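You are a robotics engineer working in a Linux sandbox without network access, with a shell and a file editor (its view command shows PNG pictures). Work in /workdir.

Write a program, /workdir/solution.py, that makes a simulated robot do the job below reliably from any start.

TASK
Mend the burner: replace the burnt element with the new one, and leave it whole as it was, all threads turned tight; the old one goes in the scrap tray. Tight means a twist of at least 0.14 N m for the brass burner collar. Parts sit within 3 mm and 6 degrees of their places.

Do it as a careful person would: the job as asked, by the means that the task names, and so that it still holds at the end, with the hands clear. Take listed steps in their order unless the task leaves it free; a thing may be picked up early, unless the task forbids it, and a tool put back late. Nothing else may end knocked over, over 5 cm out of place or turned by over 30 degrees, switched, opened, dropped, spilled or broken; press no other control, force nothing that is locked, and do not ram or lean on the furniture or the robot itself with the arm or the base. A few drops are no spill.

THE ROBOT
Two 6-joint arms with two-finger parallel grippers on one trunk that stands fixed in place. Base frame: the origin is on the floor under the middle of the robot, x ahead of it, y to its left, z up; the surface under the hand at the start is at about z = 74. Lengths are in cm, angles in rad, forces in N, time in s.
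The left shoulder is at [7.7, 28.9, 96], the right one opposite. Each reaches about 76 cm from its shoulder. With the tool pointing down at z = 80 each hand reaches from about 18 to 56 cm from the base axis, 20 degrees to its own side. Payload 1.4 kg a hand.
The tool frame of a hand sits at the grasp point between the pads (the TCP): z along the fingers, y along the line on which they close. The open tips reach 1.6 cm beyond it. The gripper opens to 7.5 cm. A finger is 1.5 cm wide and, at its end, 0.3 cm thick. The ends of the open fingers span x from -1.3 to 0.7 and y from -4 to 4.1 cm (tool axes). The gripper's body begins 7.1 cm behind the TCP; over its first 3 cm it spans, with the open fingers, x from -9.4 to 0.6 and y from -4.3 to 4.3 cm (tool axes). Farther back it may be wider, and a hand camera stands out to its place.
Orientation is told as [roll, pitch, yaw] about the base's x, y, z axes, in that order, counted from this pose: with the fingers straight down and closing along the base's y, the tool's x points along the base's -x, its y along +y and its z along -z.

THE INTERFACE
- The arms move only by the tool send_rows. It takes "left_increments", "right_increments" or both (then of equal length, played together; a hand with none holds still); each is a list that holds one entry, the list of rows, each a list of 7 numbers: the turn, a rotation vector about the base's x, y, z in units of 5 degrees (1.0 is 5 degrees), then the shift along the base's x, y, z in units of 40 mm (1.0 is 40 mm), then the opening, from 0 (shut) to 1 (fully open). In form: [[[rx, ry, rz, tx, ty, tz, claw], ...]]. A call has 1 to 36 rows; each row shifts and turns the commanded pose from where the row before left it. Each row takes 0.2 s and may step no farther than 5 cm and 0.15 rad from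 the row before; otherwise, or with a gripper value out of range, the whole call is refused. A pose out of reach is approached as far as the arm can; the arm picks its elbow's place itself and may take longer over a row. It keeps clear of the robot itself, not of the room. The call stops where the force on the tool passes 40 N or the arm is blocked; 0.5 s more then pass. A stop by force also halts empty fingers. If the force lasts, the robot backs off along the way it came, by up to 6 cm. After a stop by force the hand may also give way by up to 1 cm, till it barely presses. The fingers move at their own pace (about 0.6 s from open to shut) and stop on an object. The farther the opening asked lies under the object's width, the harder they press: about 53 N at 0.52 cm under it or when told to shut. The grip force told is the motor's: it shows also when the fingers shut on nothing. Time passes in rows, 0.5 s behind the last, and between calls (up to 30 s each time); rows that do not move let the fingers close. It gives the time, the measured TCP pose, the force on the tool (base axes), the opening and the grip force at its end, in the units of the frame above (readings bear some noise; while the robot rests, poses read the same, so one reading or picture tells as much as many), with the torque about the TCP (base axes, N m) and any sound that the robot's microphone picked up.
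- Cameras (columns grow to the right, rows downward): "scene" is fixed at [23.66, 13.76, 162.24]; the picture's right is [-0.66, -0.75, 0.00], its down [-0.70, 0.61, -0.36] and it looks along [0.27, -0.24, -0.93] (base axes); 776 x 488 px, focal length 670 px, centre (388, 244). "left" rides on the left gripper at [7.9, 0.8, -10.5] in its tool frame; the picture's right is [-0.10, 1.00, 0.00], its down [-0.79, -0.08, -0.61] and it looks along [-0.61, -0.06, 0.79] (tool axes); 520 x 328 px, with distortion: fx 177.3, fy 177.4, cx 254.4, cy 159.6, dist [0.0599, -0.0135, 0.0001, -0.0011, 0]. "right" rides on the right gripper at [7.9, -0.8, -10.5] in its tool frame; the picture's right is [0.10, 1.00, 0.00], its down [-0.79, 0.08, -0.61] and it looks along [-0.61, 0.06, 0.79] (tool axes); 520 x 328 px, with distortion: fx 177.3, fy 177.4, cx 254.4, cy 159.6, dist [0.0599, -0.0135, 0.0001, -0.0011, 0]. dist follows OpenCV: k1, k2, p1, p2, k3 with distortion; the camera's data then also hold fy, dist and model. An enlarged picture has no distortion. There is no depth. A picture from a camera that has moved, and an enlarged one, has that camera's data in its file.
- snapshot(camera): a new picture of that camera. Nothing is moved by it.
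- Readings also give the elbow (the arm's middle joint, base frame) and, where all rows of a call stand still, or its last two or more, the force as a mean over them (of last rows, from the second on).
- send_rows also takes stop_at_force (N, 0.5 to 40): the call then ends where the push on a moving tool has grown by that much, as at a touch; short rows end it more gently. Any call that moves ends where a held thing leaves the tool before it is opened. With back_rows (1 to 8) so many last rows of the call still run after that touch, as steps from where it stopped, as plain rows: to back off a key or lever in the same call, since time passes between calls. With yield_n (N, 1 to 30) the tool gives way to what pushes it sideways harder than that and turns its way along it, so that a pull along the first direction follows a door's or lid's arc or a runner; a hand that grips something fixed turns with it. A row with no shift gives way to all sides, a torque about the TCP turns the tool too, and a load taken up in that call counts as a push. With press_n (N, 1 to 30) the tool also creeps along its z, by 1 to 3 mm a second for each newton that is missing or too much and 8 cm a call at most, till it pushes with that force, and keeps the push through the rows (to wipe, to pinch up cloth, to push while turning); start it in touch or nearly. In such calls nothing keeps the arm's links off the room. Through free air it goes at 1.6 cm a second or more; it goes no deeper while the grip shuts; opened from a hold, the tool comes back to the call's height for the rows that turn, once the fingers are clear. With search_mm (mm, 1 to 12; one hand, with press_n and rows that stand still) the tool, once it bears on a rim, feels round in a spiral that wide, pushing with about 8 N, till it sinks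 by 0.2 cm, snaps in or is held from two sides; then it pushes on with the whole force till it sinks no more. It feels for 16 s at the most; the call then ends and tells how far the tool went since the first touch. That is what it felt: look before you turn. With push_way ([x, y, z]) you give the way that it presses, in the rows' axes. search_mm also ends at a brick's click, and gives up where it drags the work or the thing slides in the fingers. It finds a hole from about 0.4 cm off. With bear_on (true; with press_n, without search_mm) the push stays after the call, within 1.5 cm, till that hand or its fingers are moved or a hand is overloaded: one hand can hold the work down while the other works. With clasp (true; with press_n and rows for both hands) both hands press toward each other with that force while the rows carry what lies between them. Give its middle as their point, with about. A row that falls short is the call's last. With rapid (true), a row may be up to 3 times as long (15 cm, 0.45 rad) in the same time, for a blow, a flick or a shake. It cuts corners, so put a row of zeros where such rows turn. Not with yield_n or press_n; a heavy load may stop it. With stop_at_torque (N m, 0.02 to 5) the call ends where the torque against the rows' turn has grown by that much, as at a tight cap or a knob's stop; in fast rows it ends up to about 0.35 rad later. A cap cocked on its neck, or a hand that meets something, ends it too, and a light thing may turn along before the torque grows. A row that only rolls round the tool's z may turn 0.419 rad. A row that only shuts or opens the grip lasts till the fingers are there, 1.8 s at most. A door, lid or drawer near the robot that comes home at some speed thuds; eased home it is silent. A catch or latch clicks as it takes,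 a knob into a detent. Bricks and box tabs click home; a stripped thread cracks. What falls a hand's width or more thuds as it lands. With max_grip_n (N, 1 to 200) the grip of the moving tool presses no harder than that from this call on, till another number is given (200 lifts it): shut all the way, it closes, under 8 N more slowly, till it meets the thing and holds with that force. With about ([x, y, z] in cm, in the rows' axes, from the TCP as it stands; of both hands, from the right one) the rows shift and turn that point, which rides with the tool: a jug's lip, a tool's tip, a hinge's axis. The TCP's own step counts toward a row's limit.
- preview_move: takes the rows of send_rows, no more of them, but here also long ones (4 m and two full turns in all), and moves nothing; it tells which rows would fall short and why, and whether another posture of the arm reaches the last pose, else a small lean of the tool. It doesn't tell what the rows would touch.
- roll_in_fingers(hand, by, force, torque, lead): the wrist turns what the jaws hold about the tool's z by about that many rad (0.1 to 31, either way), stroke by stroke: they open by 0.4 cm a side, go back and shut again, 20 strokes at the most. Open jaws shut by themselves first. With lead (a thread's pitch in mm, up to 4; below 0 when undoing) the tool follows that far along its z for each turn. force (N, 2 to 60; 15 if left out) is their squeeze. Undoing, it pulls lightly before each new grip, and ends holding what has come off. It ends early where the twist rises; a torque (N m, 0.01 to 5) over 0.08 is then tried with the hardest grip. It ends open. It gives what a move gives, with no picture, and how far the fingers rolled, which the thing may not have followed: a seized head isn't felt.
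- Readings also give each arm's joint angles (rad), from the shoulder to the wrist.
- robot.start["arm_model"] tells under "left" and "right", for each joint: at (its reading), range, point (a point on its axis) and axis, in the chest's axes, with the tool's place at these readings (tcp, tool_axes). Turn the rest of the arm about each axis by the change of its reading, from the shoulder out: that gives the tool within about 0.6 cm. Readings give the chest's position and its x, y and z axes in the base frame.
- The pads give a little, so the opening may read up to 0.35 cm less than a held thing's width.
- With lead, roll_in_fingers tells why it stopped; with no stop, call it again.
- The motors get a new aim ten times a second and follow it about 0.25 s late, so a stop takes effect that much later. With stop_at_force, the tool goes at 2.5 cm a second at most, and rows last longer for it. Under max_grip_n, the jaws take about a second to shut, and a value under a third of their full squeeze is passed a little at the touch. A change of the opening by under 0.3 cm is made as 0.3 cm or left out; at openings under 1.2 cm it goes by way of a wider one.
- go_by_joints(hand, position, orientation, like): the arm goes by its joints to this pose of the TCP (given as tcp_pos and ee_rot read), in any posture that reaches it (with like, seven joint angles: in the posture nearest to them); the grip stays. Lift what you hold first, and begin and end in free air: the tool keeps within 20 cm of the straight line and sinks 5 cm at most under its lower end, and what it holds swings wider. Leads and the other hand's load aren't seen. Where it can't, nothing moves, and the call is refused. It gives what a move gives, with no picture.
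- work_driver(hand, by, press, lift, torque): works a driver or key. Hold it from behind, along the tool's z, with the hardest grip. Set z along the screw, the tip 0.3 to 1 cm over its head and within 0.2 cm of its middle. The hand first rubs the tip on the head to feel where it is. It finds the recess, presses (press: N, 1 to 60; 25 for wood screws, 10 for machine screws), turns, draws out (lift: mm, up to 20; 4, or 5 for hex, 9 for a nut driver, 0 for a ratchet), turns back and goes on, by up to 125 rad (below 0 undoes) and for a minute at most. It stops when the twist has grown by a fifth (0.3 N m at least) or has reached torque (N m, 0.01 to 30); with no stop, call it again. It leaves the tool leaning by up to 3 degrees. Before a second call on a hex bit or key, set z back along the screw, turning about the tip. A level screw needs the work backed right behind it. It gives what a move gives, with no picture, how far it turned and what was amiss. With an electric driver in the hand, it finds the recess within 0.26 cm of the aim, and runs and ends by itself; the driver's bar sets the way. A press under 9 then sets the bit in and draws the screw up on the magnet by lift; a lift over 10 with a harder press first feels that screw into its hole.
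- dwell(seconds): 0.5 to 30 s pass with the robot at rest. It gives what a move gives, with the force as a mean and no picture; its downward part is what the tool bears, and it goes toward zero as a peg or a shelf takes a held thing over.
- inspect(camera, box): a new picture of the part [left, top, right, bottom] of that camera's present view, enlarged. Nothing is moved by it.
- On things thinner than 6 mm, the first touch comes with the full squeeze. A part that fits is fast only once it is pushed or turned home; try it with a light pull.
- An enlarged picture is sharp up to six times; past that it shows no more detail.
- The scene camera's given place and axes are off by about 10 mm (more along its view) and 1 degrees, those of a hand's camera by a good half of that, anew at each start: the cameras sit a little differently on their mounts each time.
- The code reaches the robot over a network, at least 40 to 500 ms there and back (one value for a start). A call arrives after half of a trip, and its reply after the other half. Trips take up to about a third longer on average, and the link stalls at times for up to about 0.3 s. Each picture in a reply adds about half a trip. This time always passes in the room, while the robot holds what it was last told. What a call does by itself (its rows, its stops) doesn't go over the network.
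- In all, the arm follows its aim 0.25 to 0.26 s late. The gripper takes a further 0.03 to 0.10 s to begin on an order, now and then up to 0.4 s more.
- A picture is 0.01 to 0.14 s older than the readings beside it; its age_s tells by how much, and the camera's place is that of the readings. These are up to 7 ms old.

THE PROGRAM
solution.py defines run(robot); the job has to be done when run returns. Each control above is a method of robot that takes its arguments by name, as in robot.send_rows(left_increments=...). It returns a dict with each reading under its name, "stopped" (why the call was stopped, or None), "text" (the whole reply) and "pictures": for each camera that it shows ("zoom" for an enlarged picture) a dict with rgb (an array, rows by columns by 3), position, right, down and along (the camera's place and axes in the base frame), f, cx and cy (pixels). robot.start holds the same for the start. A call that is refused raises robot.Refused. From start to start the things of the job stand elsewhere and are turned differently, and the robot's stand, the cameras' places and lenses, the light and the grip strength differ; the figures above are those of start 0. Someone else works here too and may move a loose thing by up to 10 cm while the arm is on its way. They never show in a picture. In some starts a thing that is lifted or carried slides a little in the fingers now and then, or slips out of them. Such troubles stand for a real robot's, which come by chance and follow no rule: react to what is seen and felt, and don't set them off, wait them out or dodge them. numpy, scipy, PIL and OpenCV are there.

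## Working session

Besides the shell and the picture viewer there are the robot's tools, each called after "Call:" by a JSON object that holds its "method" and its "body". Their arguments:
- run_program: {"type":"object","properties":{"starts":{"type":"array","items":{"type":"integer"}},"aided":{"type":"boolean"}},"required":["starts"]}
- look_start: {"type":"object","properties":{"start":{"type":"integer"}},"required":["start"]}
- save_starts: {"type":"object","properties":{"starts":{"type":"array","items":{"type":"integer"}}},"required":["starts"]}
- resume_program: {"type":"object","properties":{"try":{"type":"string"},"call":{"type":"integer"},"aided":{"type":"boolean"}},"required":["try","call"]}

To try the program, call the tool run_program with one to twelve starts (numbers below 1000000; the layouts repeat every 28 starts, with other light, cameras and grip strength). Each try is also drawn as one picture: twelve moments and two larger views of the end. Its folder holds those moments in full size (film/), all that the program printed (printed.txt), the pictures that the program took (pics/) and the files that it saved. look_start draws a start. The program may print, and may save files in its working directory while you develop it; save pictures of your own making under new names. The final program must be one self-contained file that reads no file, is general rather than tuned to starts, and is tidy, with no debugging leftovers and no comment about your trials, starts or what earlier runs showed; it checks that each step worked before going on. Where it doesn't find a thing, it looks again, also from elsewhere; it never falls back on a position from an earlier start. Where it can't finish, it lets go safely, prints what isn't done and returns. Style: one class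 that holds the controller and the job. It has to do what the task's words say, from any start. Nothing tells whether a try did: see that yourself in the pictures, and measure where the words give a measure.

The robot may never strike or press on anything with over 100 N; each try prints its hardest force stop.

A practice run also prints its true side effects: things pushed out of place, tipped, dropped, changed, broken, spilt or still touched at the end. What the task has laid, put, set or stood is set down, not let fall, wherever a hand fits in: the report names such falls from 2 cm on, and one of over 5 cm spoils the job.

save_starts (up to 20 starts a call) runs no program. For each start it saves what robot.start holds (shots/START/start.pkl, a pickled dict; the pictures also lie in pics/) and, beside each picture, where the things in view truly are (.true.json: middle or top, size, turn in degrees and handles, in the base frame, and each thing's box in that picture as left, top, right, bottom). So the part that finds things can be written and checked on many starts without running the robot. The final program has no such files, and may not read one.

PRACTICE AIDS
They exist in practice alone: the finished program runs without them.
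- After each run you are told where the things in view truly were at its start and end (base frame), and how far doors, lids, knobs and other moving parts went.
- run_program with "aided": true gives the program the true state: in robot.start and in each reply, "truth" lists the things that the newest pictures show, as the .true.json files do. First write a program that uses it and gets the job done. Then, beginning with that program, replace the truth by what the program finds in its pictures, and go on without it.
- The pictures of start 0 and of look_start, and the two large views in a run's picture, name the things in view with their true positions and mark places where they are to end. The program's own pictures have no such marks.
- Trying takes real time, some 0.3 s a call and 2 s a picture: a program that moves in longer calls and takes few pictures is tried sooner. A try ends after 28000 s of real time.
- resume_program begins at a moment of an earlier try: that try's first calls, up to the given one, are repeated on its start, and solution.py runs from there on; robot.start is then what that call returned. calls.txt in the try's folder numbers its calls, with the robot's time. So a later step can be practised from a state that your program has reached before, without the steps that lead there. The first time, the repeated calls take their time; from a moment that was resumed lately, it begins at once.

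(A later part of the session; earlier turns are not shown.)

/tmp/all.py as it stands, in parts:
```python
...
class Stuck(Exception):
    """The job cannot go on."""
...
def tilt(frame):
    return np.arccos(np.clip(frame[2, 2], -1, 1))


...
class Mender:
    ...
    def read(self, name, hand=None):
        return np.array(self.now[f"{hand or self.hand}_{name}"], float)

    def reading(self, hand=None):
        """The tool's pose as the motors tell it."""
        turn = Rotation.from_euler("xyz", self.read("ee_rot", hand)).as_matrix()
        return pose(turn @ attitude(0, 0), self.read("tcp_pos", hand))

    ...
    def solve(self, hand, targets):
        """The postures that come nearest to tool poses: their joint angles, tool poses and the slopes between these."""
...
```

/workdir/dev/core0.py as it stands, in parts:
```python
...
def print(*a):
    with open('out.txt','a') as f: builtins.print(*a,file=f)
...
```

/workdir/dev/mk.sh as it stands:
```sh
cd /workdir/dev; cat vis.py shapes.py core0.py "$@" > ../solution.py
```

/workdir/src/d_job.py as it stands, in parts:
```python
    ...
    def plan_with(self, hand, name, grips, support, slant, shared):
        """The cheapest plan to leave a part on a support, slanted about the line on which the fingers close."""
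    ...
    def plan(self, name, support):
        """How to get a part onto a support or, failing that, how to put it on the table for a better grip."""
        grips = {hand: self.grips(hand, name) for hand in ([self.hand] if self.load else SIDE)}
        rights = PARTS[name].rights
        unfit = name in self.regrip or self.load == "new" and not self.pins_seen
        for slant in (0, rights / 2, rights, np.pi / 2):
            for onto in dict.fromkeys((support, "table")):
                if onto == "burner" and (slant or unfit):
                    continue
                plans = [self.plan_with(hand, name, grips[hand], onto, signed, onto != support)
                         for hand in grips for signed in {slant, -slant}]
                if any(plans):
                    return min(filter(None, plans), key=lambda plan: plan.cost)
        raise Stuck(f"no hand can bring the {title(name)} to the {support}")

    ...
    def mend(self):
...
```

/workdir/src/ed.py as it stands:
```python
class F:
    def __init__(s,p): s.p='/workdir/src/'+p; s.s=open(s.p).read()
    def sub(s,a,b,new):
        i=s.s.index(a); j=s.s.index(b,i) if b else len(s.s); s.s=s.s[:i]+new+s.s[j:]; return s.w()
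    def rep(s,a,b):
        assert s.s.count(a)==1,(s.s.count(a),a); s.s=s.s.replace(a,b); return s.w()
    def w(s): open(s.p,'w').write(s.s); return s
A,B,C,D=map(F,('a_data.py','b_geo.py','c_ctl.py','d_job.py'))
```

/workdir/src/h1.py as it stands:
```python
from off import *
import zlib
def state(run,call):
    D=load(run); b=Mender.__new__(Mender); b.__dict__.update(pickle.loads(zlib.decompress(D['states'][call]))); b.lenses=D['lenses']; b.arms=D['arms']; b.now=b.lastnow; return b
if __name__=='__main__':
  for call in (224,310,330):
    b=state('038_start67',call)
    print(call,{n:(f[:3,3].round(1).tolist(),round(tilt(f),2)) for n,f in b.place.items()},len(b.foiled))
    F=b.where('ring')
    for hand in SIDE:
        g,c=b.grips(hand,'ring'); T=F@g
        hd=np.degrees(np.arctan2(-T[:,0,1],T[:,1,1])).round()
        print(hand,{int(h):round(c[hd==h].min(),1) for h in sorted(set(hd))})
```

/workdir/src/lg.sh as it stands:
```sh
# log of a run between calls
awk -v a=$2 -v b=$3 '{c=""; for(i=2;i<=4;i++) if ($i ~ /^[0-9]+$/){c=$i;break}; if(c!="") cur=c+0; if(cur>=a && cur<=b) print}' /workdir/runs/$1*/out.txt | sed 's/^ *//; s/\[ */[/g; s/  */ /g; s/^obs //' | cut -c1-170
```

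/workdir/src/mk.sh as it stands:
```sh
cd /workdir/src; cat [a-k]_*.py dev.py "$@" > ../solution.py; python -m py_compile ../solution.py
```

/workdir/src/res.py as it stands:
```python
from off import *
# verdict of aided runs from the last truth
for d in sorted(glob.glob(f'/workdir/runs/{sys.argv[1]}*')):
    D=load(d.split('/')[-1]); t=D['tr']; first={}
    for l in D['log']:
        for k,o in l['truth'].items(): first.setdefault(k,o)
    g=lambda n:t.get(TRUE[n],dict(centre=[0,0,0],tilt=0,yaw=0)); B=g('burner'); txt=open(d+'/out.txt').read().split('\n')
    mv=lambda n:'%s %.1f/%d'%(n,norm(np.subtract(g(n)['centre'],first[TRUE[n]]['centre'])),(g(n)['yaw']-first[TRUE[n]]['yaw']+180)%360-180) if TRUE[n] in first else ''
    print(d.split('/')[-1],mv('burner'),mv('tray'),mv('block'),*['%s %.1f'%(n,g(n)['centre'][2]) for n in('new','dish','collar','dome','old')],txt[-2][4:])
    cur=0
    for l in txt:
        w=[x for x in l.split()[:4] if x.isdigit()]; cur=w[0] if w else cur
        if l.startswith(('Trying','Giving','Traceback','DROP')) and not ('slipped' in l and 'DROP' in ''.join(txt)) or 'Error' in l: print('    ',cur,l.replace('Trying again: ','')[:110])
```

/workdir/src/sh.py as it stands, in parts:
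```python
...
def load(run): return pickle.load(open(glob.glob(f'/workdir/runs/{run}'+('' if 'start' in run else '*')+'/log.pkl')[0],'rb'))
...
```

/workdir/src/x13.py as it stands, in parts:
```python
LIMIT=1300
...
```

```bash
cd /workdir/src && sh lg.sh 040_start80 373 1017 | grep -v '^mv' | grep -v back_off | cut -c1-125 | head -64; echo; sh lg.sh 040_start74 440 544 | grep -v '^mv' | grep -v back_off | cut -c1-125 | head -40
```

```text
DROP 373 ('new', np.False_) [41. -31. 86.]
Trying again: the new element slipped out of the fingers.
387 new 0.26 FAIL [33.17 -32.77 77.31] t131.6 y-157 true [70.4, -22.9, 75.8] t90 y-167 err [-37.73 -9.12 0.72]
396 new 0.56 FAIL [44.41 -18.56 76.28] t136.9 y-140 true [70.4, -22.9, 75.8] t90 y-167 err [-26.55 4.93 -0.39]
405 new 0.44 FAIL [43.52 -20.32 77.77] t152.2 y-74 true [70.4, -22.9, 75.8] t90 y-167 err [-27.43 2.5 0.91]
414 new 0.37 FAIL [44.51 -19.94 77.46] t126.8 y-104 true [70.4, -22.9, 75.8] t90 y-167 err [-26.84 3.15 0.94]
423 new 0.40 FAIL [35.94 -11.6 77.7 ] t90.0 y-177 true [70.4, -22.9, 75.8] t90 y-167 err [-34.51 12.5 1.9 ]
433 new 0.56 FAIL [31.18 -25.08 77.92] t157.5 y160 true [70.4, -22.9, 75.8] t90 y-167 err [-39.13 -1.73 1.01]
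456 new 0.54 FAIL [44.52 11.84 75.73] t89.1 y91 true [70.4, -22.9, 75.8] t90 y-167 err [-24.68 34.76 -0.05]
480 new 0.32 FAIL [33.42 -32.65 76.22] t134.3 y-151 true [70.4, -22.9, 75.8] t90 y-167 err [-37.5 -9.07 -0.42]
496 new 0.41 FAIL [74.21 -21.65 77.44] t154.4 y-62 true [70.4, -22.9, 75.8] t90 y-167 err [3.31 1.12 0.56]
512 new 0.73 [51.53 -19.58 76.53] t51.1 y100 true [70.4, -22.9, 75.8] t90 y-167 err [-17.96 3.54 1.49]
515 new 0.23 FAIL [51.53 -19.58 76.53] t51.1 y100 true [70.4, -22.9, 75.8] t90 y-167 err [-17.96 3.54 1.49]
Trying again: the new element is not where it was.
539 new 0.42 FAIL [44.18 -19.71 76.47] t134.6 y-128 true [70.4, -22.9, 75.8] t90 y-167 err [-26.88 3.73 -0.17]
555 new 0.51 FAIL [45.31 -15.98 76.91] t146.6 y4 true [70.4, -22.9, 75.8] t90 y-167 err [-25.06 6.25 0.11]
579 new 0.57 FAIL [68.59 -8.47 74.1 ] t32.8 y77 true [70.4, -22.9, 75.8] t90 y-167 err [-1.18 14.28 -0.69]
595 new 0.63 [53.67 -18.05 75.8 ] t62.5 y101 true [70.4, -22.9, 75.8] t90 y-167 err [-15.7 5.13 0.56]
599 new 0.35 FAIL [53.67 -18.05 75.8 ] t62.5 y101 true [70.4, -22.9, 75.8] t90 y-167 err [-15.7 5.13 0.56]
Trying again: the new element is not where it was.
609 new 0.24 FAIL [57.01 -14.49 75.89] t87.6 y-157 true [70.4, -22.9, 75.8] t90 y-167 err [-13.85 9.52 0.14]
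639 new 0.37 FAIL [44.2 -17.63 76.75] t132.6 y132 true [70.4, -22.9, 75.8] t90 y-167 err [-25.53 5.86 0.14]
649 new 0.29 FAIL [41.01 -16.73 76.04] t89.4 y84 true [70.4, -22.9, 75.8] t90 y-167 err [-28.19 6.04 0.26]
665 new 0.54 FAIL [69.25 -8.23 74.05] t33.1 y78 true [70.4, -22.9, 75.8] t90 y-167 err [-0.51 14.53 -0.75]
674 new 0.32 FAIL [44.94 -11.06 76.5 ] t75.2 y-1 true [70.4, -22.9, 75.8] t90 y-167 err [-25.47 10.68 1.01]
698 new 0.44 FAIL [43.12 26.2 77.86] t77.4 y88 true [70.4, -22.9, 75.8] t90 y-167 err [-26.11 49.06 2.32]
714 new 0.54 FAIL [50.97 3.74 78.55] t101.9 y62 true [70.4, -22.9, 75.8] t90 y-167 err [-18.39 26.09 2.5 ]
730 new 0.58 [55.25 -19.38 75.54] t54.4 y101 true [70.4, -22.9, 75.8] t90 y-167 err [-14.21 3.8 0.44]
733 new 0.72 [56.09 -19.26 76.03] t50.9 y102 true [70.4, -22.9, 75.8] t90 y-167 err [-13.42 3.93 0.98]
735 new 0.34 FAIL [56.09 -19.26 76.03] t50.9 y102 true [70.4, -22.9, 75.8] t90 y-167 err [-13.42 3.93 0.98]
Trying again: the new element is not where it was.
745 new 0.41 FAIL [57.03 -10.27 76. ] t92.1 y25 true [70.4, -22.9, 75.8] t90 y-167 err [-12.88 11.54 0.15]
768 new 0.32 FAIL [70.48 -24.67 76.04] t90.6 y-168 true [70.4, -22.9, 75.8] t90 y-167 err [-0.18 -0.6 0.23]
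777 new 0.37 FAIL [44.77 -17.86 76.34] t134.5 y159 true [70.4, -22.9, 75.8] t90 y-167 err [-25.35 5.85 -0.3 ]
801 new 0.51 FAIL [46.33 12.84 75.63] t88.5 y91 true [70.4, -22.9, 75.8] t90 y-167 err [-22.87 35.77 -0.14]
810 new 0.25 FAIL [44.88 -10.99 76.5 ] t73.8 y-1 true [70.4, -22.9, 75.8] t90 y-167 err [-25.54 10.76 1.03]
834 new 0.39 FAIL [56.99 -10.15 75.89] t92.5 y25 true [70.4, -22.9, 75.8] t90 y-167 err [-12.9 11.66 0.03]
850 new 0.37 FAIL [60.91 -11.16 75.91] t91.0 y21 true [70.4, -22.9, 75.8] t90 y-167 err [-9.06 10.62 0.09]
866 new 0.38 FAIL [56.69 -10.33 76.13] t91.4 y23 true [70.4, -22.9, 75.8] t90 y-167 err [-13.24 11.46 0.3 ]
882 new 0.46 FAIL [44.25 -20.45 77.08] t149.5 y-62 true [70.4, -22.9, 75.8] t90 y-167 err [-26.64 2.09 0.24]
898 new 0.44 FAIL [44.15 -17.66 77.3 ] t146.9 y-143 true [70.4, -22.9, 75.8] t90 y-167 err [-26.68 5.73 0.49]
915 new 0.42 FAIL [63.16 -18.27 76.98] t127.6 y-68 true [70.4, -22.9, 75.8] t90 y-167 err [-8.12 4.26 0.44]
931 new 0.53 FAIL [52.88 13.27 77.94] t109.0 y41 true [70.4, -22.9, 75.8] t90 y-167 err [-16.82 35.28 1.75]
947 new 0.39 FAIL [57.03 -6.98 78.01] t174.2 y166 true [70.4, -22.9, 75.8] t90 y-167 err [-13.49 15.94 1.02]
963 new 0.60 [73.49 24.97 76.33] t56.5 y66 true [70.4, -22.9, 75.8] t90 y-167 err [4.02 47.49 1.2 ]
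966 new 0.53 [72.55 25.05 76.47] t57.3 y67 true [70.5, -25.2, 75.8] t90 y174 err [2.99 49.88 1.32]
968 new 0.56 [71.51 24.85 76.71] t56.1 y70 true [70.5, -25.5, 75.8] t90 y172 err [1.97 50.07 1.58]
970 new 0.65 [71.19 24.42 76.81] t55.6 y73 true [70.5, -25.5, 75.8] t90 y172 err [1.66 49.73 1.69]
972 new 0.61 [71.14 24.01 76.78] t56.3 y74 true [70.5, -25.5, 75.8] t90 y172 err [1.63 49.35 1.64]
974 new 0.64 [69.95 23.77 76.08] t56.6 y72 true [70.5, -25.5, 75.8] t90 y172 err [0.44 49.06 0.94]
976 new 0.67 [70.29 23.81 75.84] t52.8 y72 true [70.5, -25.5, 75.8] t90 y172 err [0.72 49.09 0.77]
Trying again: the fingers do not get round the new element.
981 new 0.66 [69.63 23.44 77.42] t52.4 y72 true [70.5, -25.5, 75.8] t90 y172 err [0.06 48.73 2.36]
983 new 0.65 [69.15 23.34 77.56] t54.0 y72 true [70.5, -25.5, 75.8] t90 y172 err [-0.4 48.64 2.47]
985 new 0.60 [68.87 23.17 76.91] t54.1 y72 true [70.5, -25.5, 75.8] t90 y172 err [-0.68 48.47 1.82]
987 new 0.62 [68.7 23.04 76.73] t53.3 y74 true [70.5, -25.5, 75.8] t90 y172 err [-0.85 48.39 1.65]
989 new 0.59 [68.75 22.93 76.68] t52.1 y75 true [70.5, -25.5, 75.8] t90 y172 err [-0.81 48.31 1.62]
991 new 0.68 [68.45 22.47 76.46] t50.8 y76 true [70.5, -25.5, 75.8] t90 y172 err [-1.13 47.9 1.42]
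Trying again: the fingers do not get round the new element.
996 new 0.69 [70.97 23.6 77.09] t47.3 y76 true [70.5, -25.6, 75.8] t90 y172 err [1.35 49.13 2.1 ]
998 new 0.69 [72.2 24.09 76.39] t45.3 y76 true [70.5, -25.6, 75.8] t90 y172 err [2.55 49.6 1.43]
!! 999 None ['left hand out of reach, approached as far as the arm can: row 7 (row 7: the arm is stretched; short by 0.7 cm a
Trying again: the hand was stopped (out of reach).
1003 new 0.63 [71.46 22.96 77.21] t45.2 y76 true [70.5, -25.6, 75.8] t90 y172 err [1.81 48.49 2.26]

443 burner 0.90 [49.8 7.01 74. ] t0.1 y6 true [49.7, 7.8, 77.1] t0 y-84 err [0.1 -0.79 0. ]
444 collar S 0.87 [49.85 7.03 79.25] t0.3 y36 true [49.7, 7.8, 81.8] t0 y52 err [0.16 -0.76 -0. ]
467 burner 0.90 [49.77 6.98 74. ] t0.1 y6 true [49.7, 7.8, 77.1] t0 y-84 err [0.08 -0.81 0. ]
468 collar S 0.88 [49.83 7.01 79.18] t0.4 y36 true [49.7, 7.8, 81.7] t0 y-34 err [0.14 -0.78 0.03]
478 burner 0.84 [49.84 7. 74. ] t0.1 y6 true [49.7, 7.8, 77.1] t0 y-84 err [0.15 -0.79 0. ]
479 collar S 0.87 [49.9 6.98 79.17] t0.2 y36 true [49.7, 7.8, 81.7] t0 y-44 err [0.2 -0.82 0.02]
485 dome 0.07 FAIL [32.47 -17.51 77.48] t121.8 y101 true [38.6, -19.5, 75.8] t120 y22 err [-3.71 2.46 0.15]
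Trying again: the dome is not where it was.
493 dome 0.75 [38.57 -22.96 77.44] t120.4 y-173 true [38.6, -19.5, 75.8] t120 y22 err [-0.38 -0.98 0.17]
496 dome 0.85 [38.27 -22.48 77.27] t120.3 y-173 true [38.6, -19.5, 75.8] t120 y22 err [-0.66 -0.5 0.01]
498 dome 0.82 [37.93 -22.56 77.18] t120.1 y-179 true [38.5, -19.6, 75.8] t120 y22 err [-0.71 -0.46 -0.08]
500 dome 0.83 [37.93 -22.55 77.16] t120.0 y-179 true [38.5, -19.6, 75.8] t120 y22 err [-0.71 -0.44 -0.09]
502 dome 0.81 [37.95 -22.58 77.17] t120.0 y-179 true [38.5, -19.6, 75.8] t120 y22 err [-0.69 -0.47 -0.07]
505 dome H 0.79 [38.01 -22.58 78.65] t119.6 y-180 true [38.5, -19.5, 77.2] t119 y22 err [-0.62 -0.56 0.02]
508 dome H 0.84 [38.42 -4.06 77.93] t45.7 y135 true [40.0, -2.3, 79.7] t46 y-67 err [-0.13 -0.27 0.26]
514 dome 0.31 FAIL [38.99 -3.54 75.67] t44.4 y135 true [38.1, -4.9, 76.9] t0 y-59 err [2.3 2.82 0.84]
Trying again: the dome is not where it was.
521 dome 0.88 [37.94 -5.29 74.3 ] t0.7 y0 true [38.1, -4.9, 76.9] t0 y-59 err [-0.19 -0.41 0.3 ]
523 dome 0.83 [38.09 -5.26 74.22] t0.6 y0 true [38.1, -4.9, 76.9] t0 y-59 err [-0.04 -0.38 0.22]
526 dome H 0.79 [37.98 -5.22 76.29] t0.8 y0 true [38.0, -4.8, 78.9] t0 y-59 err [-0.05 -0.45 0.29]
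528 dome H 0.85 [49.61 6.96 87.48] t1.0 y6 true [49.7, 7.6, 90.3] t1 y-53 err [-0.04 -0.63 0.08]
529 burner 0.83 [49.8 7.06 74. ] t0.1 y6 true [49.7, 7.8, 77.1] t0 y-84 err [0.11 -0.74 0. ]
531 burner 0.87 [49.79 7.05 74. ] t0.1 y6 true [49.7, 7.8, 77.1] t0 y-84 err [0.1 -0.74 0. ]
532 dome H 0.84 [49.67 6.97 85.01] t0.7 y6 true [49.6, 7.7, 87.9] t1 y-54 err [0.1 -0.7 0.01]
534 burner 0.86 [49.78 7.06 74. ] t0.1 y5 true [49.7, 7.8, 77.1] t0 y-84 err [0.08 -0.74 0. ]
535 dome H 0.84 [49.73 7.05 84.7 ] t0.5 y6 true [49.7, 7.8, 87.6] t1 y-54 err [0.04 -0.73 -0. ]
537 burner 0.88 [49.77 7.04 74. ] t0.1 y5 true [49.7, 7.8, 77.1] t0 y-84 err [0.08 -0.76 0. ]
538 dome H 0.73 [49.8 7.06 83.66] t1.7 y5 true [49.8, 7.8, 86.5] t0 y-55 err [-0.05 -0.81 0.06]
542 burner 0.79 [49.78 7.01 74. ] t0.1 y5 true [49.7, 7.8, 77.1] t0 y-84 err [0.09 -0.79 0. ]
543 dome S 0.67 [49.8 6.99 83.72] t1.6 y5 true [49.8, 7.8, 86.5] t0 y-55 err [-0.03 -0.88 0.12]
The burner is mended.
END calls 544 clock 1093.9 real 1340 cpu 88
```

```bash
cd /workdir/src && cat > e1.py <<'E'
from ed import *
D.sub('''        for slant in (0, rights / 2, rights, np.pi / 2):''','''        raise Stuck(f"no hand can bring''','''        ways = product((0, rights / 2, rights, np.pi / 2, 1.8, np.pi), dict.fromkeys((support, "table")))
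        for slant, onto in sorted(ways, key=lambda way: way[1] != "tray"):  # in the tray it may lie in any way
            if onto != "burner" or not (slant or unfit):
                plans = [self.plan_with(hand, name, grips[hand], onto, signed, onto != support)
                         for hand in grips for signed in {slant, -slant}]
                if any(plans):
                    return min(filter(None, plans), key=lambda plan: plan.cost)
''')
E
python e1.py; sed -n '/def plan(self/,/raise Stuck/p' d_job.py; cat > h3.py <<'E'
from h1 import *
for run,call,n,s in (('040_start75',323,'old','tray'),('040_start79',234,'new','burner')):
    b=state(run,call); t=time.time(); p=b.plan(n,s); print(p.cost,p.hand,p.support,tilt(p.goal),p.goal[:3,3],time.time()-t)
E
python h3.py
cat > x9.py <<'E'
RESUME=('040_start79',234); LIMIT=900
def job(b): b.mend()
E
sh mk.sh x9.py
```

```text
    def plan(self, name, support):
        """How to get a part onto a support or, failing that, how to put it on the table for a better grip."""
        grips = {hand: self.grips(hand, name) for hand in ([self.hand] if self.load else SIDE)}
        rights = PARTS[name].rights
        unfit = name in self.regrip or self.load == "new" and not self.pins_seen
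        ways = product((0, rights / 2, rights, np.pi / 2, 1.8, np.pi), dict.fromkeys((support, "table")))
        for slant, onto in sorted(ways, key=lambda way: way[1] != "tray"):  # in the tray it may lie in any way
            if onto != "burner" or not (slant or unfit):
                plans = [self.plan_with(hand, name, grips[hand], onto, signed, onto != support)
                         for hand in grips for signed in {slant, -slant}]
                if any(plans):
                    return min(filter(None, plans), key=lambda plan: plan.cost)
        raise Stuck(f"no hand can bring the {title(name)} to the {support}")
4.980543358312832 right tray 1.8000000000000003 [-1.38566746  0.90594791  2.67549055] 0.541532039642334
5.967939366068122 right table 1.8 [ 28.05689822 -16.05906391  76.27549055] 0.8793818950653076
```

Call:
{"method": "resume_program", "body": {"try": "040_start79", "call": 234, "aided": true}}

```text
start 79: the program ran to its end; ended at 951 s after 292 calls; force stops 2, the hardest at 51 N; side effects: none; picture: runs/041_start79/film.png
truly, at the start (base frame, cm): incense burner middle [39.2, -15.5, 77.1], turned -31.0 degrees; new element middle [37.1, -27.5, 75.2], turned 69.0 degrees; pierced copper dome middle [39.2, -15.5, 86.5], turned -31.0 degrees; brass burner collar middle [39.2, -15.5, 81.7], turned -31.0 degrees; scrap tray top [42.3, 8.0, 74.4], turned -90.0 degrees; scrap tray middle [42.3, 8.0, 75.1], turned -90.0 degrees; spares block middle [42.3, -36.5, 74.8], turned -90.0 degrees; leaflet middle [63.4, -13.8, 87.3], turned -104.0 degrees; kohl pencil box middle [50.3, 27.5, 74.8], turned -93.0 degrees; pink mailer right inner wall middle [38.1, 35.1, 74.1], turned to 0.0 degrees (shut 90.0, open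 0.0); pink mailer right wall top middle [38.1, 38.5, 74.1], turned to 0.0 degrees (shut 90.0, open 0.0)
truly, at the end (base frame, cm): incense burner middle [39.2, -15.5, 77.1], turned -30.0 degrees; new element middle [39.2, -15.5, 80.4], turned -30.0 degrees; clay guard ring middle [39.3, -15.5, 81.1], turned -27.0 degrees; steel incense dish middle [48.7, -33.3, 74.7], turned -146.0 degrees; pierced copper dome middle [25.1, -1.8, 76.9], turned -43.0 degrees; brass burner collar middle [32.4, 4.3, 76.5], turned 139.0 degrees; burnt element middle [42.7, 8.5, 75.6], turned -1.0 degrees; scrap tray top [42.4, 8.1, 74.4], turned -90.0 degrees; spares block middle [42.3, -36.0, 74.8], turned -91.0 degrees; pink mailer right inner wall middle [38.1, 35.1, 74.1], turned to 0.0 degrees (shut 90.0, open 0.0); pink mailer right wall top middle [38.1, 38.5, 74.1], turned to 0.0 degrees (shut 90.0, open 0.0); pink mailer right front ear middle [29.4, 43.0, 74.1], turned to -0.0 degrees (shut 90.0, open 0.0); pink mailer right outer wall middle [38.1, 42.0, 74.1], turned to -0.0 degrees (shut 90.0, open 0.0); pink mailer right back ear middle [46.8, 43.0, 74.1], turned to 0.0 degrees (shut 90.0, open 0.0); kohl pencil box middle [50.3, 27.5, 74.8], turned -93.0 degrees; pink mailer front wall middle [29.3, 55.0, 74.1], turned to 0.0 degrees (shut 90.0, open 0.0)
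truly, parts that move: pink mailer right inner wall turns from 90 (shut) to 0 (open) degrees: 0 at the start, 0 to 0 on the way, 0 at the end; pink mailer right wall top turns from 90 (shut) to 0 (open) degrees: 0 at the start, 0 to 0 on the way, 0 at the end; pink mailer right front ear turns from 90 (shut) to 0 (open) degrees: -0 at the start, -0 to -0 on the way, -0 at the end; pink mailer right outer wall turns from 90 (shut) to 0 (open) degrees: -0 at the start, -0 to -0 on the way, -0 at the end; pink mailer right back ear turns from 90 (shut) to 0 (open) degrees: 0 at the start, 0 to 0 on the way, 0 at the end; pink mailer front wall turns from 90 (shut) to 0 (open) degrees: 0 at the start, 0 to 0 on the way, 0 at the end; pink mailer right lid wing turns from 90 (shut) to 0 (open) degrees: 0 at the start, 0 to 0 on the way, 0 at the end
```

```bash
cd /workdir/src && python res.py 041 | cut -c1-200; sh lg.sh 041 234 530 | grep -v '^mv' | grep -v 'back_off\|burner 0\.' | cut -c1-120 | head -130
```

```text
041_start79 burner 0.0/0 tray 0.0/0 block 0.5/-1 new 80.4 dish 74.7 collar 76.5 dome 76.9 old 75.6 calls 526 clock 951.0 real 1101 cpu 59
     410 the collar caught on its way down.
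     433 the guard ring and the dish have come apart.
     456 the collar is not where it was.
     480 the fingers do not get round the dish.
     482 the hand was stopped (out of reach).
     484 the hand was stopped (out of reach).
     486 the hand was stopped (out of reach).
     488 the hand was stopped (stopped in row 10 (right hand): the force on the tool passed its limit at 51 N (the read
     490 the hand was stopped (out of reach).
     492 the hand was stopped (out of reach).
     494 the hand was stopped (out of reach).
     496 the hand was stopped (out of reach).
     498 the hand was stopped (out of reach).
     502 the dish is not where it was.
     523 the hand was stopped (stopped in row 2 (right hand): the force on the tool passed its limit at 40 N (the readi
     524 Giving up: a step failed again and again. Not done: dish to the burner; collar to the burner; dome to the burn
237 new 0.75 [35.54 -25.98 76.35] t178.9 y110 true [35.7, -25.7, 75.2] t180 y-117 err [-0.14 -0.3 -0.05]
!! 238 None ['the right forearm leant on something, up to 9 N']
239 new 0.73 [35.59 -26.03 76.34] t179.2 y83 true [35.7, -25.7, 75.2] t180 y-117 err [-0.1 -0.34 -0.06]
241 new 0.70 [35.6 -26.02 76.35] t179.5 y74 true [35.7, -25.7, 75.2] t180 y-117 err [-0.1 -0.33 -0.05]
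243 new 0.63 [35.55 -25.93 76. ] t179.7 y-9 true [35.7, -25.7, 75.2] t180 y-117 err [-0.15 -0.23 -0.4 ]
245 new 0.74 [35.56 -25.99 76.31] t179.7 y-82 true [35.7, -25.7, 75.2] t180 y-117 err [-0.14 -0.29 -0.09]
247 new 0.74 [35.57 -26.01 76.3 ] t179.4 y-148 true [35.7, -25.7, 75.2] t180 y-117 err [-0.14 -0.31 -0.1 ]
250 new H 0.60 [35.14 -25.59 76.98] t163.5 y103 true [35.5, -25.6, 76.0] t180 y-116 err [-0.1 -0.2 -0.17]
pins 251 False y103 true [35.5, -25.6, 76.0] t180 y-116 err [-0.1 -0.2 -0.17]
254 new H 0.74 [44.3 -4.64 77.55] t89.6 y-106 true [43.8, -3.6, 77.6] t107 y23 err [0.1 0.09 -0.04]
pins 255 False y-106 true [43.8, -3.6, 77.6] t107 y23 err [0.1 0.09 -0.04]
261 new 0.85 [45.06 -4.93 75.89] t89.0 y-107 true [44.5, -3.8, 75.8] t90 y19 err [0.19 0.01 0.12]
280 new 0.84 [44.44 -4.59 75.8 ] t89.3 y-106 true [44.5, -3.8, 75.8] t90 y19 err [-0.47 0.34 0.02]
282 new 0.88 [44.36 -4.69 75.92] t90.0 y-106 true [44.5, -3.8, 75.8] t90 y19 err [-0.54 0.24 0.12]
285 new H 0.97 [44.28 -4.52 77.66] t89.2 y-105 true [44.3, -3.6, 77.6] t90 y19 err [-0.43 0.21 0.08]
pins 286 False y-105 true [44.3, -3.6, 77.6] t90 y19 err [-0.43 0.21 0.08]
289 new H 0.68 [32.41 15.92 75.79] t11.7 y0 true [33.5, 15.3, 77.3] t13 y118 err [-1.24 0.43 -0.34]
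pins 290 False y0 true [33.5, 15.3, 77.3] t13 y118 err [-1.24 0.43 -0.34]
296 new 0.92 [31.61 15.1 73.76] t28.6 y-1 true [32.4, 14.4, 75.1] t30 y119 err [-1.28 0.41 -0.29]
300 new 0.95 [32.27 15.43 74.33] t30.2 y-1 true [32.4, 14.4, 75.1] t30 y119 err [-0.65 0.72 0.27]
302 new 0.88 [32.3 15.42 74.32] t30.2 y-1 true [32.4, 14.4, 75.1] t30 y119 err [-0.62 0.72 0.26]
305 new H 0.84 [32.32 15.43 76.24] t30.4 y-1 true [32.4, 14.3, 77.0] t31 y118 err [-0.6 0.82 0.28]
pins 306 False y-1 true [32.4, 14.3, 77.0] t31 y118 err [-0.6 0.82 0.28]
309 new H 0.89 [43.93 -2.95 76.29] t0.5 y-75 true [44.4, -3.5, 77.5] t1 y44 err [-0.49 0.55 -0.01]
pins 310 False y-75 true [44.4, -3.5, 77.5] t1 y44 err [-0.49 0.55 -0.01]
316 new 0.87 [44.07 -2.88 73.97] t0.3 y-75 true [44.5, -3.3, 75.2] t0 y45 err [-0.42 0.42 -0.03]
319 new 0.90 [44.1 -2.59 74.08] t0.5 y-75 true [44.5, -3.3, 75.2] t0 y45 err [-0.41 0.7 0.08]
321 new 0.87 [43.95 -2.42 74.06] t0.6 y-75 true [44.5, -3.3, 75.2] t0 y45 err [-0.56 0.87 0.06]
pins 322 True y-133 true [44.5, -3.3, 75.2] t0 y45 err [-0.56 0.87 0.06]
325 new H 0.90 [44.13 -2.42 75.94] t0.6 y-133 true [44.7, -3.3, 77.0] t0 y45 err [-0.57 0.87 0.14]
327 new H 0.86 [39.03 -15.06 82.69] t1.0 y150 true [39.2, -15.6, 83.8] t1 y-31 err [-0.16 0.56 0.09]
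331 new H 0.86 [39.09 -14.94 81.1 ] t0.7 y151 true [39.2, -15.5, 82.3] t1 y-31 err [-0.09 0.57 0. ]
334 new H 0.85 [39.06 -14.96 80.74] t0.2 y150 true [39.2, -15.5, 81.9] t0 y-31 err [-0.14 0.55 0.04]
337 new H 0.81 [39.19 -14.89 79.18] t0.1 y151 true [39.3, -15.5, 80.4] t0 y-31 err [-0.11 0.61 -0.02]
342 new S 0.91 [39.14 -14.94 79.19] t0.1 y151 true [39.3, -15.5, 80.4] t0 y-31 err [-0.16 0.56 -0.01]
345 guard 0.82 [27.99 6.75 74.39] t0.5 y90 true [28.6, 6.1, 74.9] t0 y2 err [-0.61 0.64 0.34]
347 guard 0.91 [27.9 6.81 74.36] t0.4 y90 true [28.6, 6.1, 74.9] t0 y2 err [-0.7 0.71 0.31]
350 guard H 0.97 [27.95 6.71 76.27] t0.5 y90 true [28.6, 6.0, 76.7] t0 y2 err [-0.64 0.72 0.42]
352 guard H 0.95 [38.96 -15.02 85.19] t0.3 y60 true [39.1, -15.5, 85.9] t0 y-28 err [-0.14 0.48 0.14]
356 guard H 0.97 [38.95 -15.04 82.52] t0.6 y60 true [39.2, -15.6, 83.2] t0 y-28 err [-0.24 0.56 0.17]
359 guard H 0.92 [39.25 -14.79 82.25] t0.2 y60 true [39.5, -15.4, 83.0] t1 y-28 err [-0.25 0.61 0.1 ]
362 guard H 0.96 [39.12 -14.97 82.1 ] t0.1 y60 true [39.4, -15.5, 82.8] t1 y-28 err [-0.28 0.52 0.15]
366 guard H 0.98 [39.02 -14.94 80.34] t0.5 y61 true [39.3, -15.5, 81.1] t0 y-27 err [-0.27 0.56 0.09]
371 guard S 0.91 [39.04 -14.94 80.36] t0.4 y60 true [39.3, -15.5, 81.1] t0 y-27 err [-0.25 0.56 0.11]
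374 collar 0.65 [32.47 0.08 76.89] t90.1 y80 true [35.6, -0.8, 76.9] t90 y79 err [-0.61 0.45 -0.02]
376 collar 0.68 [32.52 0.12 76.92] t90.2 y80 true [35.6, -0.8, 76.9] t90 y79 err [-0.56 0.48 0.01]
378 collar 0.66 [32.53 0.12 76.9 ] t89.8 y80 true [35.6, -0.8, 76.9] t90 y79 err [-0.56 0.48 0.01]
381 collar H 0.95 [33.02 0.35 78.73] t88.9 y80 true [36.1, -0.6, 78.8] t91 y80 err [-0.56 0.52 -0.03]
384 collar H 0.95 [39.01 -14.9 85.75] t0.3 y150 true [39.1, -15.4, 88.2] t180 y161 err [-0.08 0.51 0.1 ]
388 collar H 0.96 [39.17 -15.04 84.27] t0.6 y150 true [39.4, -15.6, 86.7] t180 y161 err [-0.23 0.59 0.12]
391 collar H 0.95 [39.16 -14.98 83.85] t0.4 y150 true [39.4, -15.7, 86.3] t180 y160 err [-0.24 0.7 0.1 ]
394 collar H 0.97 [38.9 -14.94 83.41] t0.4 y151 true [39.1, -15.6, 85.9] t180 y161 err [-0.19 0.66 0.06]
397 collar H 0.97 [38.91 -14.88 83.86] t0.3 y150 true [39.1, -15.5, 86.3] t180 y160 err [-0.19 0.63 0.11]
400 collar H 0.96 [39. -15. 83.6] t0.4 y150 true [39.2, -15.7, 86.1] t180 y161 err [-0.18 0.69 0.05]
410 guard S 0.76 [38.97 -14.92 80.4 ] t1.0 y60 true [39.3, -15.5, 81.1] t0 y-27 err [-0.32 0.58 0.15]
Trying again: the collar caught on its way down.
414 collar H 0.95 [39.13 -14.92 85.68] t0.2 y150 true [39.3, -15.5, 88.1] t180 y161 err [-0.17 0.59 0.13]
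418 collar H 0.95 [39.08 -15.05 84.11] t0.1 y150 true [39.3, -15.7, 86.6] t180 y161 err [-0.21 0.65 0.06]
421 collar H 0.97 [38.85 -14.83 83.6 ] t0.5 y150 true [39.1, -15.5, 86.0] t180 y161 err [-0.23 0.67 0.15]
424 collar H 0.96 [39.05 -14.94 83.69] t0.1 y150 true [39.3, -15.6, 86.2] t180 y160 err [-0.25 0.65 0.04]
Trying again: the guard ring and the dish have come apart.
!! 435 None ['heard: thud']
447 dish 0.65 [51.33 -34.7 75.63] t179.6 y-170 true [51.4, -35.1, 74.7] t180 y-107 err [-0.08 0.4 0.18]
450 collar H 0.93 [30.25 3.24 77.01] t18.3 y135 true [31.2, 3.1, 79.2] t162 y140 err [-0.55 0.83 0.23]
456 collar 0.35 FAIL [30.94 3.78 75.01] t16.0 y135 true [32.4, 4.3, 76.5] t180 y139 err [-1.12 0.09 0.96]
Trying again: the collar is not where it was.
466 collar 0.85 [31.77 4.9 79.29] t179.4 y-77 true [32.4, 4.3, 76.5] t180 y139 err [-0.61 0.62 0.24]
469 dish 0.74 [51.29 -34.9 75.49] t179.2 y128 true [51.5, -35.7, 74.7] t180 y-115 err [-0.21 0.81 0.04]
471 dish 0.74 [51.31 -34.95 75.47] t179.1 y145 true [51.5, -35.7, 74.7] t180 y-115 err [-0.2 0.76 0.02]
473 dish 0.74 [51.3 -34.79 75.44] t179.0 y150 true [51.5, -35.7, 74.7] t180 y-115 err [-0.21 0.91 -0.01]
475 dish 0.74 [51.28 -34.88 75.4 ] t179.1 y157 true [51.5, -35.7, 74.7] t180 y-115 err [-0.23 0.82 -0.05]
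477 dish 0.74 [51.28 -35. 75.4 ] t179.2 y164 true [51.5, -35.7, 74.7] t180 y-115 err [-0.23 0.7 -0.05]
479 dish 0.74 [51.28 -34.96 75.4 ] t179.1 y144 true [51.5, -35.7, 74.7] t180 y-115 err [-0.23 0.74 -0.05]
Trying again: the fingers do not get round the dish.
!! 482 None ['right hand out of reach, approached as far as the arm can: row 4 (row 4: joint 4 at its end (1 is at the s
Trying again: the hand was stopped (out of reach).
!! 484 None ['right hand out of reach, approached as far as the arm can: row 3 (row 3: joint 4 at its end (1 is at the s
Trying again: the hand was stopped (out of reach).
!! 486 None ['right hand out of reach, approached as far as the arm can: row 3 (row 3: joint 4 at its end (1 is at the s
Trying again: the hand was stopped (out of reach).
!! 488 stopped in row 10 (right hand): the force on the tool passed its limit at 51 N (the readings are from after the s
Trying again: the hand was stopped (stopped in row 10 (right hand): the force on the tool passed its limit at 51 N (the 
!! 490 None ['right hand out of reach, approached as far as the arm can: row 3 (row 3: joint 4 at its end (1 is at the s
Trying again: the hand was stopped (out of reach).
!! 492 None ['right hand out of reach, approached as far as the arm can: row 3 (row 3: joint 4 at its end (1 is at the s
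Trying again: the hand was stopped (out of reach).
!! 494 None ['right hand out of reach, approached as far as the arm can: row 4 (row 4: joint 4 at its end (1 is at the s
Trying again: the hand was stopped (out of reach).
!! 496 None ['right hand out of reach, approached as far as the arm can: row 4 (row 4: joint 4 at its end (1 is at the s
Trying again: the hand was stopped (out of reach).
!! 498 None ['right hand out of reach, approached as far as the arm can: row 5 (row 5: joint 4 at its end (1 is at the s
Trying again: the hand was stopped (out of reach).
502 dish 0.41 FAIL [51.28 -34.96 75.4 ] t179.1 y144 true [48.7, -33.3, 74.7] t180 y-146 err [2.57 -1.66 -0.05]
Trying again: the dish is not where it was.
519 dish 0.63 [48.49 -32.93 75.55] t179.5 y-151 true [48.7, -33.3, 74.7] t180 y-146 err [-0.22 0.36 0.1 ]
522 dish 0.74 [48.33 -32.77 75.37] t179.4 y-131 true [48.7, -33.3, 74.7] t180 y-146 err [-0.38 0.53 -0.08]
!! 523 stopped in row 2 (right hand): the force on the tool passed its limit at 40 N (the readings are from after the st
Trying again: the hand was stopped (stopped in row 2 (right hand): the force on the tool passed its limit at 40 N (the r
Giving up: a step failed again and again. Not done: dish to the burner; collar to the burner; dome to the burner; tighte
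END calls 526 clock 951.0 real 1101 cpu 59
```

```bash
cd /workdir/src && sh lg.sh 041 466 504 | cut -c1-170 | grep -v '^Trying\|dish 0' | head -50; grep '!! 482' /workdir/runs/041_start79/out.txt | cut -c1-500; cat > h3.py <<'E'
from h1 import *
D=load('041_start79'); print(np.array(D['arms']['right']['range']).T)
for c in (468,470,480,481,482,483,484,486,488,489,498,500):
    b=state('041_start79',c); T=b.reading(); print(c,b.read('joint angles'),T[:3,3].round(1),T[:3,2].round(2),b.solve('right',T[None])[0].round(2))
E
python h3.py
```

```text
466 collar 0.85 [31.77 4.9 79.29] t179.4 y-77 true [32.4, 4.3, 76.5] t180 y139 err [-0.61 0.62 0.24]
mv 467 [52.5 -33.6 88.4] miss [0.11 -0.31 -1.21] 0.016 sag [-0.23 -0.36 -0.48] [-0.8, 0.5, 2.5]
mv 468 ~ [51.4 -34.2 80. ] miss [-0. 0.12 0.5 ] 0.010 sag [-0.17 -0.52 -1.09] [-0.5, -1.2, 0.2]
mv 470 ~ [51.8 -34.3 76.4] miss [-0.38 -0.04 -0.4 ] 0.011 sag [-0.17 -0.41 -0.64] [3.1, 1.1, 1.7]
mv 472 ~ [51.6 -34.2 76.4] miss [-0.13 -0.2 -0.45] 0.015 sag [-0.52 -0.45 -1. ] [5.0, 1.1, 0.6]
mv 474 ~ [51.6 -34.2 76.4] miss [-0.14 -0.01 -0.46] 0.003 sag [-0.63 -0.63 -1.3 ] [-1.2, 0.3, 3.2]
mv 476 ~ [51.4 -34.4 76.5] miss [-0.04 0.07 -0.58] 0.005 sag [-0.76 -0.64 -1.3 ] [1.6, 1.5, 4.6]
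mv 478 ~ [51.4 -34.4 76.5] miss [-0.03 -0.04 -0.53] 0.004 sag [-0.8 -0.57 -1.3 ] [-2.6, -0.2, 3.8]
mv 480 ~ [51.5 -34.4 76.4] miss [-0.11 -0.02 -0.46] 0.008 sag [-0.82 -0.61 -1.3 ] [1.4, -0.6, 3.1]
mv 481 [51. -34.5 81.8] miss [0.48 0.18 0.58] 0.023 sag [-0.91 -0.63 -1.3 ] [1.3, 1.2, -0.7]
!! 482 None ['right hand out of reach, approached as far as the arm can: row 4 (row 4: joint 4 at its end (1 is at the shoulder); short by 1.1 cm and 0.07 rad)']
mv 483 [51.2 -34.2 82.5] miss [0.51 0.06 0.47] 0.027 sag [-0.76 -0.58 -1.12] [-2.1, -0.3, -0.8]
!! 484 None ['right hand out of reach, approached as far as the arm can: row 3 (row 3: joint 4 at its end (1 is at the shoulder); short by 1.2 cm and 0.07 rad)']
mv 485 [54.5 -33.4 84.9] miss [0.67 0.16 1. ] 0.036 sag [-0.6 -0.56 -0.97] [1.3, 1.1, -0.3]
!! 486 None ['right hand out of reach, approached as far as the arm can: row 3 (row 3: joint 4 at its end (1 is at the shoulder); short by 1.2 cm and 0.07 rad)']
mv 487 [55.9 -33.1 84.6] miss [0.49 0.02 0.79] 0.024 sag [-0.38 -0.5 -0.63] [0.0, -0.1, 1.0]
!! 488 stopped in row 10 (right hand): the force on the tool passed its limit at 51 N (the readings are from after the stop); the commanded pose is now the measured one [
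mv 489 [53.2 -33.6 79.1] miss [0.33 -0.02 0.81] 0.019 sag [-0.25 -0.5 -0.42] [1.0, 0.9, -0.2]
!! 490 None ['right hand out of reach, approached as far as the arm can: row 3 (row 3: joint 4 at its end (1 is at the shoulder); short by 0.9 cm and 0.07 rad)']
mv 491 [53.2 -33.5 79.4] miss [0.42 -0.1 1.04] 0.022 sag [-0.15 -0.5 -0.18] [0.6, -0.2, -0.9]
!! 492 None ['right hand out of reach, approached as far as the arm can: row 3 (row 3: joint 4 at its end (1 is at the shoulder); short by 0.8 cm and 0.07 rad)']
mv 493 [52.9 -33.2 79.1] miss [0.64 -0.15 1.29] 0.033 sag [-0.05 -0.53 0.06] [0.1, 0.3, -1.3]
!! 494 None ['right hand out of reach, approached as far as the arm can: row 4 (row 4: joint 4 at its end (1 is at the shoulder); short by 1.7 cm and 0.122 rad)']
mv 495 [52.4 -33.1 78.2] miss [0.78 -0.02 1.37] 0.042 sag [0.1 -0.56 0.36] [-2.7, -0.4, 2.0]
!! 496 None ['right hand out of reach, approached as far as the arm can: row 4 (row 4: joint 4 at its end (1 is at the shoulder); short by 1.4 cm and 0.122 rad)']
mv 497 [52.2 -33.1 77.5] miss [0.8 -0.16 1.57] 0.043 sag [0.29 -0.56 0.69] [3.4, -0.3, -2.1]
!! 498 None ['right hand out of reach, approached as far as the arm can: row 5 (row 5: joint 4 at its end (1 is at the shoulder); short by 0.5 cm and 0.07 rad)']
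mv 499 [52. -33.5 77.1] miss [1.03 -0.08 1.87] 0.055 sag [0.48 -0.6 1.07] [3.4, -1.0, 1.6]
mv 500 [50.4 -35.4 78.4] miss [0.85 -0.17 1.82] 0.111 sag [0.74 -0.62 1.5 ] [7.5, -4.8, -2.9]
mv 501 ~ [50.6 -35.4 78.4] miss [0.67 -0.15 1.86] 0.077 sag [0.97 -0.67 1.5 ] [1.6, -0.1, -0.8]
mv 503 [50.6 -35.4 82.6] miss [0.02 -0.02 1.77] 0.008 sag [1.5 -0.8 1.5] [2.0, 0.6, -0.8]
mv 504 [43.3 -34.3 98.2] miss [0.03 0.2 1.82] 0.130 sag [1.5 -0.81 1.5 ] [-5.2, 0.5, -2.1]
  !! 482 None ['right hand out of reach, approached as far as the arm can: row 4 (row 4: joint 4 at its end (1 is at the shoulder); short by 1.1 cm and 0.07 rad)']
[[-2.58309 -1.53589  0.       0.03491 -1.53589  0.03491 -2.05949]
 [ 3.01942  2.05949  0.       3.05433  1.53589  3.10669  2.05949]]
468 [ 0.197  1.302  0.     0.782  1.4    2.267 -1.08 ] [ 51.7 -34.8  80.2] [-0.13 -0.68 -0.72] [[ 0.2   1.3   0.    0.78  1.4   2.27 -1.08]]
470 [ 0.194  1.375  0.     0.771  1.314  2.262 -1.091] [ 52.  -34.8  76.7] [-0.11 -0.67 -0.73] [[ 0.19  1.37  0.    0.77  1.31  2.26 -1.09]]
480 [ 0.194  1.372  0.     0.784  1.318  2.262 -1.086] [ 51.7 -34.9  76.6] [-0.12 -0.67 -0.73] [[ 0.19  1.37  0.    0.79  1.31  2.26 -1.09]]
481 [ 0.192  1.248  0.     0.819  1.426  2.262 -1.091] [ 51.3 -35.1  82. ] [-0.14 -0.68 -0.72] [[ 0.19  1.25  0.    0.82  1.42  2.26 -1.09]]
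482 [ 0.171  1.393  0.     0.672  1.534  2.19  -0.894] [ 49.1 -35.2  78.6] [-0.26 -0.63 -0.73] [[ 0.17  1.39  0.    0.68  1.51  2.19 -0.89]]
483 [ 0.173  1.3    0.     0.637  1.52   2.19  -0.895] [ 51.5 -34.7  82.8] [-0.15 -0.61 -0.77] [[ 0.17  1.3   0.    0.64  1.51  2.19 -0.9 ]]
484 [ 0.166  1.328  0.     0.634  1.527  2.162 -0.84 ] [ 50.6 -34.7  81.3] [-0.19 -0.6  -0.78] [[ 0.17  1.32  0.    0.64  1.51  2.16 -0.84]]
486 [ 0.155  1.356  0.     0.426  1.532  2.14  -0.777] [ 53.8 -34.2  83.5] [-0.06 -0.56 -0.83] [[ 0.16  1.35  0.    0.45  1.51  2.14 -0.78]]
488 [ 0.065  1.48   0.     0.368  1.538  1.943 -0.314] [ 50.4 -34.5  76.8] [-0.2  -0.38 -0.9 ] [[ 0.06  1.47  0.    0.38  1.51  1.94 -0.31]]
489 [ 0.063  1.456  0.     0.267  1.513  1.936 -0.307] [ 53.4 -34.2  79.3] [-0.06 -0.36 -0.93] [[ 0.06  1.42  0.    0.34  1.47  1.93 -0.31]]
498 [-0.119  1.452  0.     0.318  1.492  1.536  0.176] [ 52.1 -34.1  76.9] [-0.11  0.05 -0.99] [[-0.12  1.43  0.    0.36  1.47  1.54  0.18]]
500 [-0.456  1.244  0.     1.014  1.199  0.799  1.031] [ 50.3 -35.8  78.4] [ 0.1   0.73 -0.68] [[-0.46  1.24  0.    1.02  1.2   0.8   1.03]]
```

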